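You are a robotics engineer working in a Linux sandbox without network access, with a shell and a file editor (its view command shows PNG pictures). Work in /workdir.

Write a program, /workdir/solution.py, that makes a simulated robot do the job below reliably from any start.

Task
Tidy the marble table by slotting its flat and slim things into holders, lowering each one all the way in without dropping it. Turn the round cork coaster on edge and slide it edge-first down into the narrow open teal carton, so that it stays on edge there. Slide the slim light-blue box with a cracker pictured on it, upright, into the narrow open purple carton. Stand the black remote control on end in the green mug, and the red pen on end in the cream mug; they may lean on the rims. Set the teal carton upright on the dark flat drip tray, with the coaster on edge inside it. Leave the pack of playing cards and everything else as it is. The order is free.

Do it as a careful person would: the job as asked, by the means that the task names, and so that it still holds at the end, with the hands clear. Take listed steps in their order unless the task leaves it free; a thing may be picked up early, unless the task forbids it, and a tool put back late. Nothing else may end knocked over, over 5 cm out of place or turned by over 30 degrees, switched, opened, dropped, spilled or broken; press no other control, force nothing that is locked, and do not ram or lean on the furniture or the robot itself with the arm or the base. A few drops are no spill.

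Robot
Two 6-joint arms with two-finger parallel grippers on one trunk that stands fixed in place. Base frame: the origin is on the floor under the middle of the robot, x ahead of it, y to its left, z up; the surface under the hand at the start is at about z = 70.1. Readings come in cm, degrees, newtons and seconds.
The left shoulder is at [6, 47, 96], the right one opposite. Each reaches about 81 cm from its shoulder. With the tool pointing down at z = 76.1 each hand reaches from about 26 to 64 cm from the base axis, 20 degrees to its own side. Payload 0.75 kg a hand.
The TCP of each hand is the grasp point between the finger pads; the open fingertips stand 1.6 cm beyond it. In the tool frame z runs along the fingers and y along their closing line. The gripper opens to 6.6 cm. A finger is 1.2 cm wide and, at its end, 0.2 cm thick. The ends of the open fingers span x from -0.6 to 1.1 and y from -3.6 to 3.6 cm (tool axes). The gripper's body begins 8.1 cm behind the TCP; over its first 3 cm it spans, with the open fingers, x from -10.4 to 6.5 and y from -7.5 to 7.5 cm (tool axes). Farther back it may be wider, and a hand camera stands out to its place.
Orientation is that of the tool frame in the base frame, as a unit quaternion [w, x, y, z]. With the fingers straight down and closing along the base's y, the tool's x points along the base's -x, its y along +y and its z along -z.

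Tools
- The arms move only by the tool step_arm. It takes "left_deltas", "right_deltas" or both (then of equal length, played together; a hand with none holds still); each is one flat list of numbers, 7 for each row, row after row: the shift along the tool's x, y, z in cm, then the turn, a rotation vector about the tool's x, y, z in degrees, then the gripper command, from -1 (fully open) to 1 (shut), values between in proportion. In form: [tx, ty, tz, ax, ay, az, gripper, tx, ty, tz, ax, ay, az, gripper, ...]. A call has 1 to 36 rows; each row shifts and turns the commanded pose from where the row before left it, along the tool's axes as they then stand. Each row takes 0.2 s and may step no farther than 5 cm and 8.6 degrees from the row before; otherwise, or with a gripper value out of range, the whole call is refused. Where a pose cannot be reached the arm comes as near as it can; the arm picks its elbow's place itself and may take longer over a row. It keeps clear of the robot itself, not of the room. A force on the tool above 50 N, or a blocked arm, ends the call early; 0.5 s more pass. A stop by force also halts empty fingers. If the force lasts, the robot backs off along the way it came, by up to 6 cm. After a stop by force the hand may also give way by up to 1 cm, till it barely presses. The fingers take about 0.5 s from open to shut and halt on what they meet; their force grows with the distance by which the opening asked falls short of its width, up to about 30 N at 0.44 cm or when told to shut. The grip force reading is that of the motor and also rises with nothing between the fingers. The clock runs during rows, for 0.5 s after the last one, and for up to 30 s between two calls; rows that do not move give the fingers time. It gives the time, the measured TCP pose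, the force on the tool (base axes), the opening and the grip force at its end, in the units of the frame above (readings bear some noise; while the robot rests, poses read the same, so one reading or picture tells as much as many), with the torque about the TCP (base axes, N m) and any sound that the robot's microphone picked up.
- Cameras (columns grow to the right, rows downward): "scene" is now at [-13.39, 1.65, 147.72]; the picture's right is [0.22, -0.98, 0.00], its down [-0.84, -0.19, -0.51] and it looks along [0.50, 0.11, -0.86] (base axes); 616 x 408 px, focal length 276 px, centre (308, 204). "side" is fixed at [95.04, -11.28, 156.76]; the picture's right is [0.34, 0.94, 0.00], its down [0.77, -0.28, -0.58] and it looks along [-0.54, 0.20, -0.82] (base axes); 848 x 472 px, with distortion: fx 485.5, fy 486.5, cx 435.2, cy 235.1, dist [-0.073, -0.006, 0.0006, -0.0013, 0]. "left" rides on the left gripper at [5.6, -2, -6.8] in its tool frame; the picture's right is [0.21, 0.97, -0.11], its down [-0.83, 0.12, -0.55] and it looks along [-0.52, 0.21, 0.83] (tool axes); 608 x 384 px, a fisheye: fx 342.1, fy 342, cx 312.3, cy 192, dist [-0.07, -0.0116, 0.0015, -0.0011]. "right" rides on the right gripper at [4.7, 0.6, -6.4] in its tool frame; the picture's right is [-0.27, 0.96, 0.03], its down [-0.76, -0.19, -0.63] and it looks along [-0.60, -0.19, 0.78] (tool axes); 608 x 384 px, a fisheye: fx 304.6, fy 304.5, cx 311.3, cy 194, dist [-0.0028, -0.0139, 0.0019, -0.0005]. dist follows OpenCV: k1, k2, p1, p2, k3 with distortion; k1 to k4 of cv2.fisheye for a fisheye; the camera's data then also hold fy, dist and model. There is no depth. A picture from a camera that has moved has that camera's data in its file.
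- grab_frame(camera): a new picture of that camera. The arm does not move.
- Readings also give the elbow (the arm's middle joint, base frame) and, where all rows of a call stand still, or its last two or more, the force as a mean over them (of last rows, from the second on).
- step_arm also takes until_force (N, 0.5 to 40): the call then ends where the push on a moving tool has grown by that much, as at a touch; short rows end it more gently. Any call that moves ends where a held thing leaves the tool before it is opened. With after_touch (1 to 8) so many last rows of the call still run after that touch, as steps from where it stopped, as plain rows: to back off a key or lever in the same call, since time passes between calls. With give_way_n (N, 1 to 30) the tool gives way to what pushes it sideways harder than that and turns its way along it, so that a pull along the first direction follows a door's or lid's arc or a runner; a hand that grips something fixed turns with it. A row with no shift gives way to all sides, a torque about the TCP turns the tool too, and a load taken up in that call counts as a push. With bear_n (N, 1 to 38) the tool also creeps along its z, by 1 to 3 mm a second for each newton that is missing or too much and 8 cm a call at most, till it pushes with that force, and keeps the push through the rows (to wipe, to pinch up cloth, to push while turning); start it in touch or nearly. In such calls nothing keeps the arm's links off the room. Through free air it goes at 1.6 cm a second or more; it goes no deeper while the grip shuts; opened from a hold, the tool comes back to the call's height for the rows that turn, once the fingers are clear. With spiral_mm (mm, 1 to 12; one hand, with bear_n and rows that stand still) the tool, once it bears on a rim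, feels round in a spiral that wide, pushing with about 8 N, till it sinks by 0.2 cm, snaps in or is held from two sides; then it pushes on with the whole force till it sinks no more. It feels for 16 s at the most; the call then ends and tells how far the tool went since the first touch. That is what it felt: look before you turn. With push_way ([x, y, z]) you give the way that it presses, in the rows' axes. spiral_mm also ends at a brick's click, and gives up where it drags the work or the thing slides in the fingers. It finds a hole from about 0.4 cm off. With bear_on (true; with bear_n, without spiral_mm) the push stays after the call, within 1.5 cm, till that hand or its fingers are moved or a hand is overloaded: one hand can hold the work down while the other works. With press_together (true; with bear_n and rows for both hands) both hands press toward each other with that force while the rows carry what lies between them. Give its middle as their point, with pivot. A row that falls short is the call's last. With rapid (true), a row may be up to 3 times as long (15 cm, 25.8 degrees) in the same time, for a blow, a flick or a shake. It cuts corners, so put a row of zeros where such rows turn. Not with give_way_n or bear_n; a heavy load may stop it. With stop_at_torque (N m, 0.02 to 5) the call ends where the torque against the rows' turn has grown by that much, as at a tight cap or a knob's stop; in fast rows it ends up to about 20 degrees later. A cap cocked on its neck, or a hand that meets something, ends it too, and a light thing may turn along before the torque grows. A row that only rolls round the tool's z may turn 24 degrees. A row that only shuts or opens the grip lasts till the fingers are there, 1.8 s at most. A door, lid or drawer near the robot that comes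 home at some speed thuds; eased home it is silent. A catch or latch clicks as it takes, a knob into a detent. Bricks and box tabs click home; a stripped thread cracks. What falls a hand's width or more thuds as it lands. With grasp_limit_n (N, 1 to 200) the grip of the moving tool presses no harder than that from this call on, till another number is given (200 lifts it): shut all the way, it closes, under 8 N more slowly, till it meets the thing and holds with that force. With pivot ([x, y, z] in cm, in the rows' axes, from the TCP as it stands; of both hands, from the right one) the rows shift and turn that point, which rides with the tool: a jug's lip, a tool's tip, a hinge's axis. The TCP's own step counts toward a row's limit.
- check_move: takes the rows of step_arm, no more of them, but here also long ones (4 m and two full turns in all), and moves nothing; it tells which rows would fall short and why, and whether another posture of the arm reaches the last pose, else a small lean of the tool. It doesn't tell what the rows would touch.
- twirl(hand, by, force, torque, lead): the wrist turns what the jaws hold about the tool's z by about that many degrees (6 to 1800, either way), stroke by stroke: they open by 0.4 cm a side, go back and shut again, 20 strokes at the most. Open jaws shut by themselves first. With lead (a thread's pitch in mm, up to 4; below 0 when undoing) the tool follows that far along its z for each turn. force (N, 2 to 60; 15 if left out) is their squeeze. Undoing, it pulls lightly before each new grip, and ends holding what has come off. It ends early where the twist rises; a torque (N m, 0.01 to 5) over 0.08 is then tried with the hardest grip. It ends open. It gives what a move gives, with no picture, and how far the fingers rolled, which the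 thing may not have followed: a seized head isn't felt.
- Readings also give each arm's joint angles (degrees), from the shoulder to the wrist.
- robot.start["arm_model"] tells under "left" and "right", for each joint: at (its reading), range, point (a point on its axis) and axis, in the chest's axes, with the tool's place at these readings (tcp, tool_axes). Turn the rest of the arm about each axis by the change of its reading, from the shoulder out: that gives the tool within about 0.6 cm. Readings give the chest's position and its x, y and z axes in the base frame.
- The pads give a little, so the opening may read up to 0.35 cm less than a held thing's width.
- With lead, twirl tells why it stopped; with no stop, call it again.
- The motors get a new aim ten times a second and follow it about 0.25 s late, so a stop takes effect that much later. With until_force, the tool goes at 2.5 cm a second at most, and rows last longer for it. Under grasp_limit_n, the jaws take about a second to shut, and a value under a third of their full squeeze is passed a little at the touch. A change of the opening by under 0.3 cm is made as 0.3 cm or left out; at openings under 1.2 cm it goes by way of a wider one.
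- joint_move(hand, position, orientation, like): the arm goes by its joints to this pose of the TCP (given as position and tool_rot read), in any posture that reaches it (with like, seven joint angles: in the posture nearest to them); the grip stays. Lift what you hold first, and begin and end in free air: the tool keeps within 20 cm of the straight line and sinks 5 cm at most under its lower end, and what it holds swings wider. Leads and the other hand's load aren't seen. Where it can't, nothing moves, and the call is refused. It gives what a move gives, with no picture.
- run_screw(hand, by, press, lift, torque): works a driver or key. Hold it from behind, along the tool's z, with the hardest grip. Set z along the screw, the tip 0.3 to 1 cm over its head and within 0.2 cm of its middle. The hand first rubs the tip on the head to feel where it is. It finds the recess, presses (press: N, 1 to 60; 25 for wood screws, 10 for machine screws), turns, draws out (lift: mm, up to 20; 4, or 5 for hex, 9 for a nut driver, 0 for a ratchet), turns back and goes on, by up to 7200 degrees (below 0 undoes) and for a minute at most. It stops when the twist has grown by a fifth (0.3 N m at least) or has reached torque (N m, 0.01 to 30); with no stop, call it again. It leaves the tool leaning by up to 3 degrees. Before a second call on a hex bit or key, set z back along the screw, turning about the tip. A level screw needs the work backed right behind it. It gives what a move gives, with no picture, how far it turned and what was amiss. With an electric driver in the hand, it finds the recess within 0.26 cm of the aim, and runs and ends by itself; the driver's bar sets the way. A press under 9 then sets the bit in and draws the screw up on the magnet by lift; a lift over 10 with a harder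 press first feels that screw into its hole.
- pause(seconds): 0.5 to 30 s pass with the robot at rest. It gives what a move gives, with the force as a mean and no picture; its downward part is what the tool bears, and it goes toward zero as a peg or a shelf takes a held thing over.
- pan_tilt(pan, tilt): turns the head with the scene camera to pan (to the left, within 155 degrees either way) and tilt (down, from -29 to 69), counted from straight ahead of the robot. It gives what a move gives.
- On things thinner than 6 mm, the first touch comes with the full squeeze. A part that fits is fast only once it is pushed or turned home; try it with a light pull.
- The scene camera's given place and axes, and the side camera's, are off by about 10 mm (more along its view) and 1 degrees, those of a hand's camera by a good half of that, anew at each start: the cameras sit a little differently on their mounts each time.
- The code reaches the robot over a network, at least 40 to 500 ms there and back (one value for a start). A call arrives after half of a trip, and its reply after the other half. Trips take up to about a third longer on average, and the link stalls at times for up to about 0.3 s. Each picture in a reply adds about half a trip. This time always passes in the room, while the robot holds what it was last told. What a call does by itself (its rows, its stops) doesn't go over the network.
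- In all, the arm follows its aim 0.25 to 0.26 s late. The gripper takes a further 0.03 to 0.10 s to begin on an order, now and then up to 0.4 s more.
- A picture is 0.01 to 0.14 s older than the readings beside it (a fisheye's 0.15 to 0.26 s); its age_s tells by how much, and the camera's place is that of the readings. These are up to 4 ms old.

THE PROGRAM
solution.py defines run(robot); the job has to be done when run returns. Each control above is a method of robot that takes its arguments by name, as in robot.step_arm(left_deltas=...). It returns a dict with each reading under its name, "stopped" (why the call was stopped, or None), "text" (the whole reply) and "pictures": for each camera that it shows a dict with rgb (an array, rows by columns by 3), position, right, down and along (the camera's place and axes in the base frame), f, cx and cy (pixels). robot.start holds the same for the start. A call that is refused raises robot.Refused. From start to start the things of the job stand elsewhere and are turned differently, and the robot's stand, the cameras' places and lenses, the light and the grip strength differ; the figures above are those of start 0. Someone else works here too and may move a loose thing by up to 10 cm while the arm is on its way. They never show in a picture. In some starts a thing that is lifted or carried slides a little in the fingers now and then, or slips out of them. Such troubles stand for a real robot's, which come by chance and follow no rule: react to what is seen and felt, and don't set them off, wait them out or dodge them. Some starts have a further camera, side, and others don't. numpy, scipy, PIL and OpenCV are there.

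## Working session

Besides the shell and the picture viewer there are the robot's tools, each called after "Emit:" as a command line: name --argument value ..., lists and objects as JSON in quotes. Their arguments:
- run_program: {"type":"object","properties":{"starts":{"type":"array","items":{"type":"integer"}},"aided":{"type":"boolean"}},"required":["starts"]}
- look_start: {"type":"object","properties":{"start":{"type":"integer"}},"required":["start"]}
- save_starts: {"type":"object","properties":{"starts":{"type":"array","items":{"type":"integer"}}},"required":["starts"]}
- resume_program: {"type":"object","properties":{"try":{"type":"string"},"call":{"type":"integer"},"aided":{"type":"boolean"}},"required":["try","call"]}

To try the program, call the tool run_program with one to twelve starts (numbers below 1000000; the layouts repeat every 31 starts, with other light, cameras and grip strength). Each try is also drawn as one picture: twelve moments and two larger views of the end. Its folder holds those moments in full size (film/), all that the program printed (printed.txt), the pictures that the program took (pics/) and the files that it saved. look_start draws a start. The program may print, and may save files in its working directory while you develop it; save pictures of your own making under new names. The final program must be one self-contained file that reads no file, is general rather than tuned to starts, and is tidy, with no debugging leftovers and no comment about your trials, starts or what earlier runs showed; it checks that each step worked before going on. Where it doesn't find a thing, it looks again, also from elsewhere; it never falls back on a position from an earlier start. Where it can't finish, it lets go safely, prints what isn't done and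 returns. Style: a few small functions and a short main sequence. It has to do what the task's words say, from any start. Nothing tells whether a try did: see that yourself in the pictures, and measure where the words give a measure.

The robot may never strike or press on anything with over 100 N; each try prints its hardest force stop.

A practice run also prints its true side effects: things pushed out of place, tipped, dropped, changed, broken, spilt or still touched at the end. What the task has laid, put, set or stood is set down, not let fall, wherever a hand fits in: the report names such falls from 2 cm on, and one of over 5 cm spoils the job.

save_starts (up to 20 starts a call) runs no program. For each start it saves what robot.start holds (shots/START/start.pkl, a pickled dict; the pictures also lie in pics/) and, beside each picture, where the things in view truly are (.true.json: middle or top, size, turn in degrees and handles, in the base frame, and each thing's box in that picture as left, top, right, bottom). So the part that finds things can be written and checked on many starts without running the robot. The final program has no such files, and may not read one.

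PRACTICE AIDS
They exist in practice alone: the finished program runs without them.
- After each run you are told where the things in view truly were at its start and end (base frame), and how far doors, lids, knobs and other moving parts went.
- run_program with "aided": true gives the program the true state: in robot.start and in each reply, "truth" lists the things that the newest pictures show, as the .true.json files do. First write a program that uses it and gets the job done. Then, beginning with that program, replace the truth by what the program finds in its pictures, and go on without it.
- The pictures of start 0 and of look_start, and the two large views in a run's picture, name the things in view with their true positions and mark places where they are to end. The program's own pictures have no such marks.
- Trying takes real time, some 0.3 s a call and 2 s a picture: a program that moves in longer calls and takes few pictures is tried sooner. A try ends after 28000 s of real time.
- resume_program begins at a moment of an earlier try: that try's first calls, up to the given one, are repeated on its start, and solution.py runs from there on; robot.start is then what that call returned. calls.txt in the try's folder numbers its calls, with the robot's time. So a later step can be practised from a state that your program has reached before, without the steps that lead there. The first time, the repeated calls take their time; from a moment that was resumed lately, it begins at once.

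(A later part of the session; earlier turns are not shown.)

Emit:
run_program --starts '[174,175,176,177,178,179,180,181,182,183,184,185]'

```text
start 174: the program ran to its end; ended at 637 s after 274 calls; force stops 0; side effects: none; picture: runs/079_start174/film.png
truly, at the start (base frame, cm): remote control middle [26.2, -3.2, 72.2], turned 179.0 degrees; pen middle [35.3, 15.8, 71.8], turned -156.0 degrees; mug top [56.2, -11.6, 72.0], turned 10.0 degrees; coaster middle [38.1, 25.3, 79.3], turned -85.0 degrees; tea carton top [44.3, 7.0, 71.6], turned 168.0 degrees; cracker box middle [25.8, 40.0, 77.7], turned 162.0 degrees; tea carton top [38.1, 25.3, 71.6], turned 5.0 degrees; peppermint tea box middle [44.3, 7.0, 75.2], turned 168.0 degrees; drip tray middle [67.5, 15.8, 72.1], turned 111.0 degrees; pack of cards middle [39.5, -7.7, 81.8], turned -85.0 degrees; mug middle [42.8, -7.4, 76.1], turned 5.0 degrees; berry tea box middle [38.1, 25.3, 75.2], turned 5.0 degrees; mug middle [43.1, -26.4, 76.1], turned 47.0 degrees; embossed glass middle [49.6, 46.9, 76.2], turned -22.0 degrees; mug middle [57.9, -11.3, 76.1], turned 10.0 degrees; embossed glass middle [66.0, 36.5, 76.2], turned 72.0 degrees
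truly, at the end (base frame, cm): remote control middle [42.3, -28.3, 80.8], turned 136.0 degrees; mug top [41.9, -27.7, 72.0], turned 47.0 degrees; pen middle [57.0, -10.9, 77.9], turned 70.0 degrees; coaster middle [69.5, 15.7, 76.8], turned 120.0 degrees; tea carton top [67.9, 14.3, 71.9], turned 134.0 degrees; cracker box middle [38.5, 25.1, 78.0], turned 96.0 degrees; peppermint tea box middle [67.9, 14.3, 75.5], turned 134.0 degrees; drip tray middle [67.4, 15.6, 72.1], turned 111.0 degrees; embossed glass middle [44.1, 58.8, 76.2], turned -74.0 degrees
truly, parts that move: tea box flap turns from 0 (shut) to 160 (open) degrees: 79.9 at the start, 79.9 to 79.9 on the way, 79.9 at the end
Setback: the remote does not show where it should.

start 175: the program ran to its end; ended at 545 s after 260 calls; force stops 0; side effects: none; picture: runs/079_start175/film.png
truly, at the start (base frame, cm): remote control middle [33.9, -13.3, 70.9], turned 13.0 degrees; mug top [40.6, -32.7, 70.7], turned 102.0 degrees; pen middle [32.9, 3.9, 70.5], turned -156.0 degrees; mug top [60.6, -11.4, 70.7], turned -1.0 degrees; coaster middle [42.0, 27.9, 78.1], turned -84.0 degrees; cracker box middle [38.4, 47.4, 76.5], turned 96.0 degrees; tea carton top [42.0, 27.9, 70.3], turned 6.0 degrees; peppermint tea box middle [48.2, 11.9, 73.9], turned -30.0 degrees; drip tray middle [67.4, 18.8, 70.8], turned -83.0 degrees; pack of cards middle [44.2, -5.0, 80.4], turned -84.0 degrees; berry tea box middle [42.0, 27.9, 73.9], turned 6.0 degrees; mug middle [47.4, -4.7, 74.8], turned 6.0 degrees; embossed glass middle [51.5, 43.4, 75.4], turned -60.0 degrees; embossed glass middle [62.0, 38.0, 75.4], turned 63.0 degrees; mug middle [40.2, -30.9, 74.8], turned 102.0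 degrees; mug middle [62.3, -11.4, 74.8], turned -1.0 degrees
truly, at the end (base frame, cm): remote control middle [40.8, -31.9, 79.5], turned 23.0 degrees; mug top [40.6, -32.7, 70.7], turned 102.0 degrees; pen middle [62.5, -11.4, 77.2], turned 12.0 degrees; coaster middle [63.1, 19.7, 75.6], turned -104.0 degrees; tea carton top [65.1, 20.3, 70.6], turned -82.0 degrees; cracker box middle [42.0, 28.0, 76.8], turned 96.0 degrees; tea carton top [42.0, 27.9, 70.3], turned 6.0 degrees; peppermint tea box middle [65.1, 20.3, 74.2], turned -82.0 degrees; drip tray middle [67.2, 18.7, 70.8], turned -83.0 degrees; embossed glass middle [46.5, 66.1, 75.4], turned -114.0 degrees

start 176: the program ran to its end; ended at 634 s after 292 calls; force stops 0; side effects: none; picture: runs/079_start176/film.png
truly, at the start (base frame, cm): remote control middle [27.6, -17.2, 70.7], turned -1.0 degrees; pen middle [30.7, -4.4, 70.3], turned 167.0 degrees; mug top [58.1, -23.5, 70.5], turned 177.0 degrees; coaster middle [41.9, 20.0, 77.8], turned -93.0 degrees; tea carton top [40.2, 5.5, 70.1], turned 93.0 degrees; cracker box middle [34.7, 44.3, 76.2], turned -38.0 degrees; tea carton top [41.9, 20.0, 70.1], turned -3.0 degrees; peppermint tea box middle [40.2, 5.5, 73.6], turned 93.0 degrees; drip tray middle [59.6, 6.7, 70.6], turned -85.0 degrees; pack of cards middle [38.5, -12.8, 80.3], turned -93.0 degrees; mug middle [41.8, -13.0, 74.6], turned -3.0 degrees; mug middle [40.6, -28.4, 74.6], turned -100.0 degrees; berry tea box middle [41.9, 20.0, 73.6], turned -3.0 degrees; mug middle [56.3, -23.4, 74.6], turned 177.0 degrees; embossed glass middle [55.9, 34.1, 74.6], turned 3.0 degrees; folded paper middle [64.4, -20.1, 70.4], its own corners [[64.7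, -13.8, 71.1], [63.4, -26.4, 69.8], [64.1, -26.4, 69.8], [65.3, -13.8, 71.1]], 100% lying open
truly, at the end (base frame, cm): remote control middle [41.5, -26.6, 79.3], turned 143.0 degrees; pen middle [58.1, -22.7, 76.4], turned 100.0 degrees; mug top [58.1, -23.5, 70.5], turned 177.0 degrees; coaster middle [56.2, 7.6, 75.2], turned -124.0 degrees; tea carton top [58.0, 8.1, 70.4], turned 95.0 degrees; cracker box middle [41.9, 19.9, 76.5], turned -94.0 degrees; tea carton top [41.9, 20.0, 70.1], turned -3.0 degrees; peppermint tea box middle [58.0, 8.1, 73.9], turned 95.0 degrees; drip tray middle [59.6, 6.7, 70.6], turned -85.0 degrees
truly, parts that move: tea box flap turns from 0 (shut) to 160 (open) degrees: 80 at the start, 80 to 80 on the way, 80 at the end
Setback: the pen does not show where it should.

start 177: the program ran to its end; ended at 528 s after 273 calls; force stops 0; side effects: none; picture: runs/079_start177/film.png
truly, at the start (base frame, cm): remote control middle [27.3, -14.6, 71.3], turned 175.0 degrees; mug top [43.5, -37.4, 71.1], turned 19.0 degrees; pen middle [29.8, 15.1, 70.9], turned -73.0 degrees; mug top [59.6, -12.6, 71.1], turned 123.0 degrees; coaster middle [40.6, 23.7, 78.2], turned -87.0 degrees; tea carton top [39.0, 6.1, 70.7], turned -78.0 degrees; cracker box middle [42.6, 34.3, 76.7], turned 162.0 degrees; tea carton top [40.6, 23.7, 70.7], turned 3.0 degrees; peppermint tea box middle [39.0, 6.1, 74.2], turned -78.0 degrees; drip tray middle [64.9, 12.6, 71.2], turned -146.0 degrees; pack of cards middle [41.0, -9.4, 80.9], turned -87.0 degrees; berry tea box middle [40.6, 23.7, 74.2], turned 3.0 degrees; mug middle [44.3, -9.2, 75.2], turned 3.0 degrees; embossed glass middle [56.4, 40.9, 75.8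], turned -6.0 degrees; embossed glass middle [63.6, 33.1, 75.8], turned 15.0 degrees; mug middle [58.7, -11.0, 75.2], turned 123.0 degrees
truly, at the end (base frame, cm): remote control middle [44.6, -38.6, 79.2], turned -138.0 degrees; mug top [43.6, -37.4, 71.1], turned 19.0 degrees; pen middle [59.3, -13.5, 77.0], turned -101.0 degrees; mug top [59.6, -12.6, 71.1], turned 123.0 degrees; coaster middle [63.5, 14.1, 75.8], turned 49.0 degrees; tea carton top [63.7, 12.1, 71.0], turned 9.0 degrees; cracker box middle [41.3, 23.7, 77.0], turned -87.0 degrees; peppermint tea box middle [63.7, 12.1, 74.5], turned 9.0 degrees; drip tray middle [64.9, 12.6, 71.2], turned -146.0 degrees; embossed glass middle [46.2, 61.6, 75.8], turned -59.0 degrees
Setback: the teal carton or the load has shifted.

start 178: the program ran to its end; ended at 682 s after 295 calls; force stops 0; side effects: none; picture: runs/079_start178/film.png
truly, at the start (base frame, cm): remote control middle [22.8, -10.0, 71.6], turned -7.0 degrees; mug top [29.9, -33.0, 71.5], turned -162.0 degrees; pen middle [24.9, 11.5, 71.3], turned 70.0 degrees; mug top [52.3, -12.2, 71.5], turned 18.0 degrees; coaster middle [39.5, 25.9, 78.8], turned -91.0 degrees; tea carton top [37.7, 10.8, 71.1], turned 64.0 degrees; cracker box middle [37.8, 37.1, 77.2], turned 12.0 degrees; tea carton top [39.5, 25.9, 71.1], turned -1.0 degrees; peppermint tea box middle [37.7, 10.8, 74.6], turned 64.0 degrees; drip tray middle [63.8, 11.8, 71.5], turned -171.0 degrees; pack of cards middle [37.5, -7.0, 81.1], turned -91.0 degrees; berry tea box middle [39.5, 25.9, 74.6], turned -1.0 degrees; mug middle [40.7, -7.1, 75.5], turned -1.0 degrees; mug middle [54.0, -11.6, 75.5], turned 18.0 degrees; embossed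 glass middle [66.2, 31.3, 75.8], turned -30.0 degrees; mug middle [28.2, -33.5, 75.5], turned -162.0 degrees
truly, at the end (base frame, cm): remote control middle [30.1, -33.3, 80.2], turned -169.0 degrees; mug top [29.9, -33.0, 71.5], turned -162.0 degrees; pen middle [53.0, -12.0, 77.4], turned 18.0 degrees; coaster middle [62.5, 13.5, 76.3], turned 103.0 degrees; tea carton top [62.3, 11.6, 71.4], turned -2.0 degrees; cracker box middle [39.8, 25.8, 77.5], turned 89.0 degrees; tea carton top [39.3, 25.8, 71.1], turned -1.0 degrees; peppermint tea box middle [62.3, 11.6, 74.9], turned -2.0 degrees; drip tray middle [63.8, 11.8, 71.5], turned -171.0 degrees; embossed glass middle [50.1, 62.6, 75.8], turned -88.0 degrees
truly, parts that move: tea box flap turns from 0 (shut) to 160 (open) degrees: 79.9 at the start, 79.9 to 79.9 on the way, 79.9 at the end
Setback: the remote does not show where it should.

start 179: the program ran to its end; ended at 573 s after 283 calls; force stops 0; side effects: none; picture: runs/079_start179/film.png
truly, at the start (base frame, cm): remote control middle [24.8, -5.6, 72.3], turned 174.0 degrees; mug top [33.1, -33.6, 72.1], turned -116.0 degrees; pen middle [39.4, 3.5, 71.9], turned 2.0 degrees; mug top [53.8, -9.2, 72.1], turned -14.0 degrees; coaster middle [43.6, 27.7, 79.3], turned -97.0 degrees; tea carton top [33.4, 15.1, 71.7], turned -92.0 degrees; cracker box middle [32.2, 49.3, 77.8], turned 16.0 degrees; tea carton top [43.6, 27.7, 71.7], turned -7.0 degrees; peppermint tea box middle [33.4, 15.1, 75.2], turned -92.0 degrees; drip tray middle [65.7, 12.2, 72.2], turned 82.0 degrees; pack of cards middle [38.2, -4.8, 81.9], turned -97.0 degrees; mug middle [41.4, -5.2, 76.2], turned -7.0 degrees; berry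 tea box middle [43.6, 27.7, 75.2], turned -7.0 degrees; embossed glass middle [59.6, 46.9, 76.5], turned -65.0 degrees; embossed glass middle [66.0, 35.8, 76.5], turned -4.0 degrees; mug middle [55.5, -9.6, 76.2], turned -14.0 degrees
truly, at the end (base frame, cm): remote control middle [33.0, -33.3, 80.9], turned -153.0 degrees; mug top [33.1, -33.6, 72.1], turned -116.0 degrees; pen middle [55.7, -8.0, 78.9], turned -144.0 degrees; mug top [53.8, -9.2, 72.1], turned -14.0 degrees; coaster middle [63.1, 10.5, 76.8], turned 161.0 degrees; tea carton top [64.9, 10.7, 72.0], turned -73.0 degrees; cracker box middle [43.8, 27.9, 78.1], turned 83.0 degrees; peppermint tea box middle [64.9, 10.7, 75.5], turned -73.0 degrees; drip tray middle [65.7, 12.2, 72.2], turned 82.0 degrees

start 180: the program ran to its end; ended at 680 s after 295 calls; force stops 0; side effects: none; picture: runs/079_start180/film.png
truly, at the start (base frame, cm): remote control middle [28.7, -8.3, 72.1], turned 2.0 degrees; mug top [32.5, -30.0, 71.9], turned -60.0 degrees; pen middle [27.2, 17.1, 71.7], turned 104.0 degrees; mug top [59.4, -11.1, 71.9], turned 100.0 degrees; coaster middle [43.8, 27.4, 79.0], turned -91.0 degrees; cracker box middle [46.2, 39.7, 77.5], turned 81.0 degrees; tea carton top [43.8, 27.4, 71.5], turned -1.0 degrees; peppermint tea box middle [44.9, 11.1, 75.0], turned -113.0 degrees; drip tray middle [65.4, 16.2, 72.0], turned 80.0 degrees; pack of cards middle [41.8, -5.6, 81.7], turned -91.0 degrees; mug middle [45.1, -5.7, 76.0], turned -1.0 degrees; berry tea box middle [43.8, 27.4, 75.0], turned -1.0 degrees; mug middle [33.4, -31.6, 76.0], turned -60.0 degrees; mug middle [59.1, -9.3, 76.0], turned 100.0 degrees
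truly, at the end (base frame, cm): remote control middle [32.2, -30.2, 80.7], turned 169.0 degrees; mug top [32.5, -30.0, 71.9], turned -60.0 degrees; pen middle [59.9, -13.3, 78.7], turned 119.0 degrees; mug top [59.4, -11.1, 71.9], turned 100.0 degrees; coaster middle [63.3, 17.0, 76.6], turned -96.0 degrees; tea carton top [65.2, 17.7, 71.8], turned 104.0 degrees; cracker box middle [43.8, 27.7, 77.7], turned 90.0 degrees; tea carton top [43.8, 27.3, 71.5], turned -1.0 degrees; peppermint tea box middle [65.2, 17.7, 75.3], turned 104.0 degrees; drip tray middle [65.4, 16.2, 72.0], turned 80.0 degrees
Setback: the teal carton or the load has shifted.

start 181: the program ran to its end; ended at 660 s after 337 calls; force stops 0; side effects: none; picture: runs/079_start181/film.png
truly, at the start (base frame, cm): remote control middle [28.2, -46.7, 71.4], turned -179.0 degrees; mug top [32.8, -68.0, 71.2], turned -27.0 degrees; pen middle [30.1, -28.7, 71.0], turned 42.0 degrees; coaster middle [41.5, -11.1, 78.2], turned -92.0 degrees; cracker box middle [31.2, 8.9, 76.7], turned -126.0 degrees; tea carton top [41.5, -11.1, 70.8], turned -2.0 degrees; peppermint tea box middle [42.1, -26.9, 74.2], turned -73.0 degrees; drip tray middle [67.9, -23.1, 71.3], turned -178.0 degrees; pack of cards middle [38.6, -44.0, 80.9], turned -92.0 degrees; berry tea box middle [41.5, -11.1, 74.2], turned -2.0 degrees; mug middle [41.9, -44.1, 75.3], turned -2.0 degrees; embossed glass middle [55.5, 9.8, 75.6], turned 2.0 degrees; embossed glass middle [52.9, 23.0, 75.6], turned -116.0 degrees; mug middle [56.6, -50.2, 75.3], turned 98.0 degrees; embossed glass middle [64.8, -5.2, 75.6], turned -25.0 degrees; mug middle [34.4, -68.8, 75.3], turned -27.0 degrees
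truly, at the end (base frame, cm): remote control middle [33.3, -67.9, 80.0], turned 127.0 degrees; mug top [32.8, -68.0, 71.2], turned -27.0 degrees; pen middle [56.3, -51.2, 77.1], turned 126.0 degrees; mug top [56.8, -51.9, 71.2], turned 98.0 degrees; coaster middle [66.6, -24.8, 75.8], turned -157.0 degrees; tea carton top [66.2, -23.0, 71.1], turned -179.0 degrees; cracker box middle [41.9, -10.9, 77.0], turned -93.0 degrees; tea carton top [41.5, -11.1, 70.8], turned -2.0 degrees; peppermint tea box middle [66.2, -23.0, 74.5], turned -179.0 degrees; drip tray middle [67.9, -23.1, 71.3], turned -178.0 degrees; mug middle [34.4, -68.8, 75.3], turned -27.0 degrees; pack of cards middle [38.6, -44.0, 80.9], turned -92.0 degrees
Setback: the teal carton or the load has shifted.
Setback: the teal carton has been moved.

start 182: the program ran to its end; ended at 552 s after 285 calls; force stops 0; side effects: none; picture: runs/079_start182/film.png
truly, at the start (base frame, cm): remote control middle [31.8, -16.2, 71.3], turned -7.0 degrees; mug top [44.8, -36.7, 71.1], turned -133.0 degrees; pen middle [35.3, 8.0, 70.9], turned 118.0 degrees; mug top [60.6, -15.3, 71.1], turned 156.0 degrees; coaster middle [44.8, 22.2, 78.3], turned -91.0 degrees; tea carton top [47.2, 8.6, 70.7], turned 76.0 degrees; cracker box middle [46.1, 41.9, 76.8], turned -36.0 degrees; tea carton top [44.8, 22.2, 70.7], turned -1.0 degrees; peppermint tea box middle [47.2, 8.6, 74.2], turned 76.0 degrees; drip tray middle [63.1, 9.5, 71.2], turned -94.0 degrees; pack of cards middle [42.7, -10.8, 80.9], turned -91.0 degrees; mug middle [46.0, -10.8, 75.2], turned -1.0 degrees; berry tea box middle [44.8, 22.2, 74.2], turned -1.0 degrees; mug middle [59.0, -14.6, 75.2], turned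 156.0 degrees; embossed glass middle [59.6, 34.9, 75.4], turned 1.0 degrees; mug middle [43.6, -38.0, 75.2], turned -133.0 degrees
truly, at the end (base frame, cm): remote control middle [44.4, -36.6, 79.9], turned 4.0 degrees; mug top [44.8, -36.7, 71.1], turned -133.0 degrees; pen middle [59.9, -15.8, 77.0], turned 22.0 degrees; coaster middle [60.1, 12.2, 75.9], turned -111.0 degrees; tea carton top [62.0, 12.5, 71.0], turned 98.0 degrees; cracker box middle [44.5, 22.5, 77.1], turned 89.0 degrees; peppermint tea box middle [62.0, 12.5, 74.5], turned 98.0 degrees; drip tray middle [63.2, 9.4, 71.2], turned -94.0 degrees

start 183: the program ran to its end; ended at 645 s after 303 calls; force stops 0; side effects: none; picture: runs/079_start183/film.png
truly, at the start (base frame, cm): remote control middle [33.8, -18.7, 71.9], turned -173.0 degrees; mug top [39.6, -34.0, 71.8], turned 170.0 degrees; pen middle [28.4, -0.8, 71.6], turned -94.0 degrees; mug top [60.2, -18.1, 71.8], turned 9.0 degrees; coaster middle [44.2, 21.1, 78.9], turned -87.0 degrees; tea carton top [35.6, 7.1, 71.4], turned -89.0 degrees; cracker box middle [41.5, 34.5, 77.3], turned 149.0 degrees; tea carton top [44.2, 21.1, 71.4], turned 3.0 degrees; peppermint tea box middle [35.6, 7.1, 74.8], turned -89.0 degrees; drip tray middle [63.8, 10.7, 71.8], turned -89.0 degrees; pack of cards middle [44.5, -11.9, 81.5], turned -87.0 degrees; mug middle [47.8, -11.7, 75.8], turned 3.0 degrees; berry tea box middle [44.2, 21.1, 74.8], turned 3.0 degrees; mug middle [37.8, -33.7, 75.8], turned 170.0 degrees; mug middle [61.9, -17.9, 75.8], turned 9.0 degrees; embossed glass middle [57.0, 39.9, 76.5], turned 4.0 degrees
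truly, at the end (base frame, cm): remote control middle [40.0, -32.5, 79.8], turned -17.0 degrees; mug top [39.6, -33.9, 71.8], turned 171.0 degrees; pen middle [61.1, -17.9, 77.6], turned 2.0 degrees; mug top [60.2, -18.1, 71.8], turned 9.0 degrees; coaster middle [61.1, 11.5, 76.4], turned -110.0 degrees; tea carton top [62.9, 11.6, 71.7], turned -77.0 degrees; cracker box middle [44.1, 21.4, 77.6], turned 94.0 degrees; peppermint tea box middle [62.9, 11.6, 75.1], turned -77.0 degrees; drip tray middle [63.8, 10.7, 71.8], turned -89.0 degrees
Setback: the teal carton or the load has shifted.

start 184: the program ran to its end; ended at 622 s after 279 calls; force stops 0; side effects: none; picture: runs/079_start184/film.png
truly, at the start (base frame, cm): remote control middle [33.4, -23.8, 72.3], turned -63.0 degrees; mug top [35.1, -37.6, 72.1], turned -10.0 degrees; pen middle [27.6, 2.5, 71.9], turned 67.0 degrees; mug top [55.1, -13.2, 72.1], turned 134.0 degrees; coaster middle [37.6, 23.2, 79.0], turned -90.0 degrees; tea carton top [39.8, 7.2, 71.7], turned 41.0 degrees; cracker box middle [25.9, 42.5, 77.5], turned 48.0 degrees; tea carton top [37.6, 23.2, 71.7], turned 0.0 degrees; peppermint tea box middle [39.8, 7.2, 75.1], turned 41.0 degrees; drip tray middle [59.9, 10.4, 72.2], turned -88.0 degrees; berry tea box middle [37.6, 23.2, 75.1], turned 0.0 degrees; pack of cards middle [35.9, -9.7, 81.9], turned -90.0 degrees; mug middle [39.2, -9.8, 76.2], turned 0.0 degrees; embossed glass middle [50.0, 38.8, 76.8], turned 14.0 degrees; embossed glass middle [60.3, 31.5, 76.8], turned -13.0 degrees; mug middle [53.9, -11.9, 76.2], turned 134.0 degrees
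truly, at the end (base frame, cm): remote control middle [35.4, -36.0, 80.2], turned 169.0 degrees; mug top [35.1, -37.5, 72.1], turned -10.0 degrees; pen middle [55.6, -12.5, 78.0], turned -141.0 degrees; coaster middle [56.2, 11.7, 76.6], turned -167.0 degrees; tea carton top [58.0, 12.2, 72.0], turned 91.0 degrees; cracker box middle [38.3, 23.1, 77.8], turned -92.0 degrees; tea carton top [37.5, 22.9, 71.7], turned -2.0 degrees; peppermint tea box middle [58.0, 12.2, 75.4], turned 91.0 degrees; drip tray middle [59.9, 10.4, 72.2], turned -88.0 degrees; embossed glass middle [49.9, 53.4, 76.8], turned -80.0 degrees
Setback: the pen or the load has shifted.

start 185: the program ran to its end; ended at 595 s after 290 calls; force stops 0; side effects: none; picture: runs/079_start185/film.png
truly, at the start (base frame, cm): remote control middle [35.7, -41.7, 70.9], turned 131.0 degrees; mug top [28.4, -55.2, 70.8], turned -86.0 degrees; pen middle [28.7, -14.4, 70.6], turned -79.0 degrees; mug top [53.9, -38.3, 70.8], turned -2.0 degrees; coaster middle [43.6, 4.3, 78.2], turned -95.0 degrees; tea carton top [40.5, -10.3, 70.4], turned -115.0 degrees; cracker box middle [48.3, 31.6, 76.6], turned 151.0 degrees; tea carton top [43.6, 4.3, 70.4], turned -5.0 degrees; peppermint tea box middle [40.5, -10.3, 74.0], turned -115.0 degrees; drip tray middle [66.3, -13.6, 70.8], turned -1.0 degrees; pack of cards middle [39.0, -28.4, 80.5], turned -95.0 degrees; mug middle [42.3, -28.8, 74.8], turned -5.0 degrees; mug middle [55.7, -38.4, 74.8], turned -2.0 degrees; berry tea box middle [43.6, 4.3, 74.0], turned -5.0 degrees; mug middle [28.6, -57.0, 74.8], turned -86.0 degrees; folded paper middle [64.6, -36.6, 70.6], its own corners [[65.2, -30.3, 71.4], [63.4,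 -42.8, 70.1], [64.1, -42.9, 70.1], [65.8, -30.4, 71.4]], 100% lying open
truly, at the end (base frame, cm): remote control middle [28.1, -55.3, 79.5], turned 169.0 degrees; mug top [28.4, -55.2, 70.8], turned -86.0 degrees; pen middle [54.6, -37.8, 76.7], turned -118.0 degrees; mug top [53.9, -38.3, 70.8], turned -2.0 degrees; coaster middle [63.2, -17.0, 75.5], turned -127.0 degrees; tea carton top [62.9, -15.2, 70.7], turned 179.0 degrees; cracker box middle [43.0, 4.3, 76.9], turned -96.0 degrees; peppermint tea box middle [62.9, -15.2, 74.3], turned 179.0 degrees; drip tray middle [66.3, -13.6, 70.8], turned -1.0 degrees; mug middle [28.6, -57.0, 74.8], turned -86.0 degrees
Setback: the remote does not show where it should.
Setback: the remote has been moved.
```

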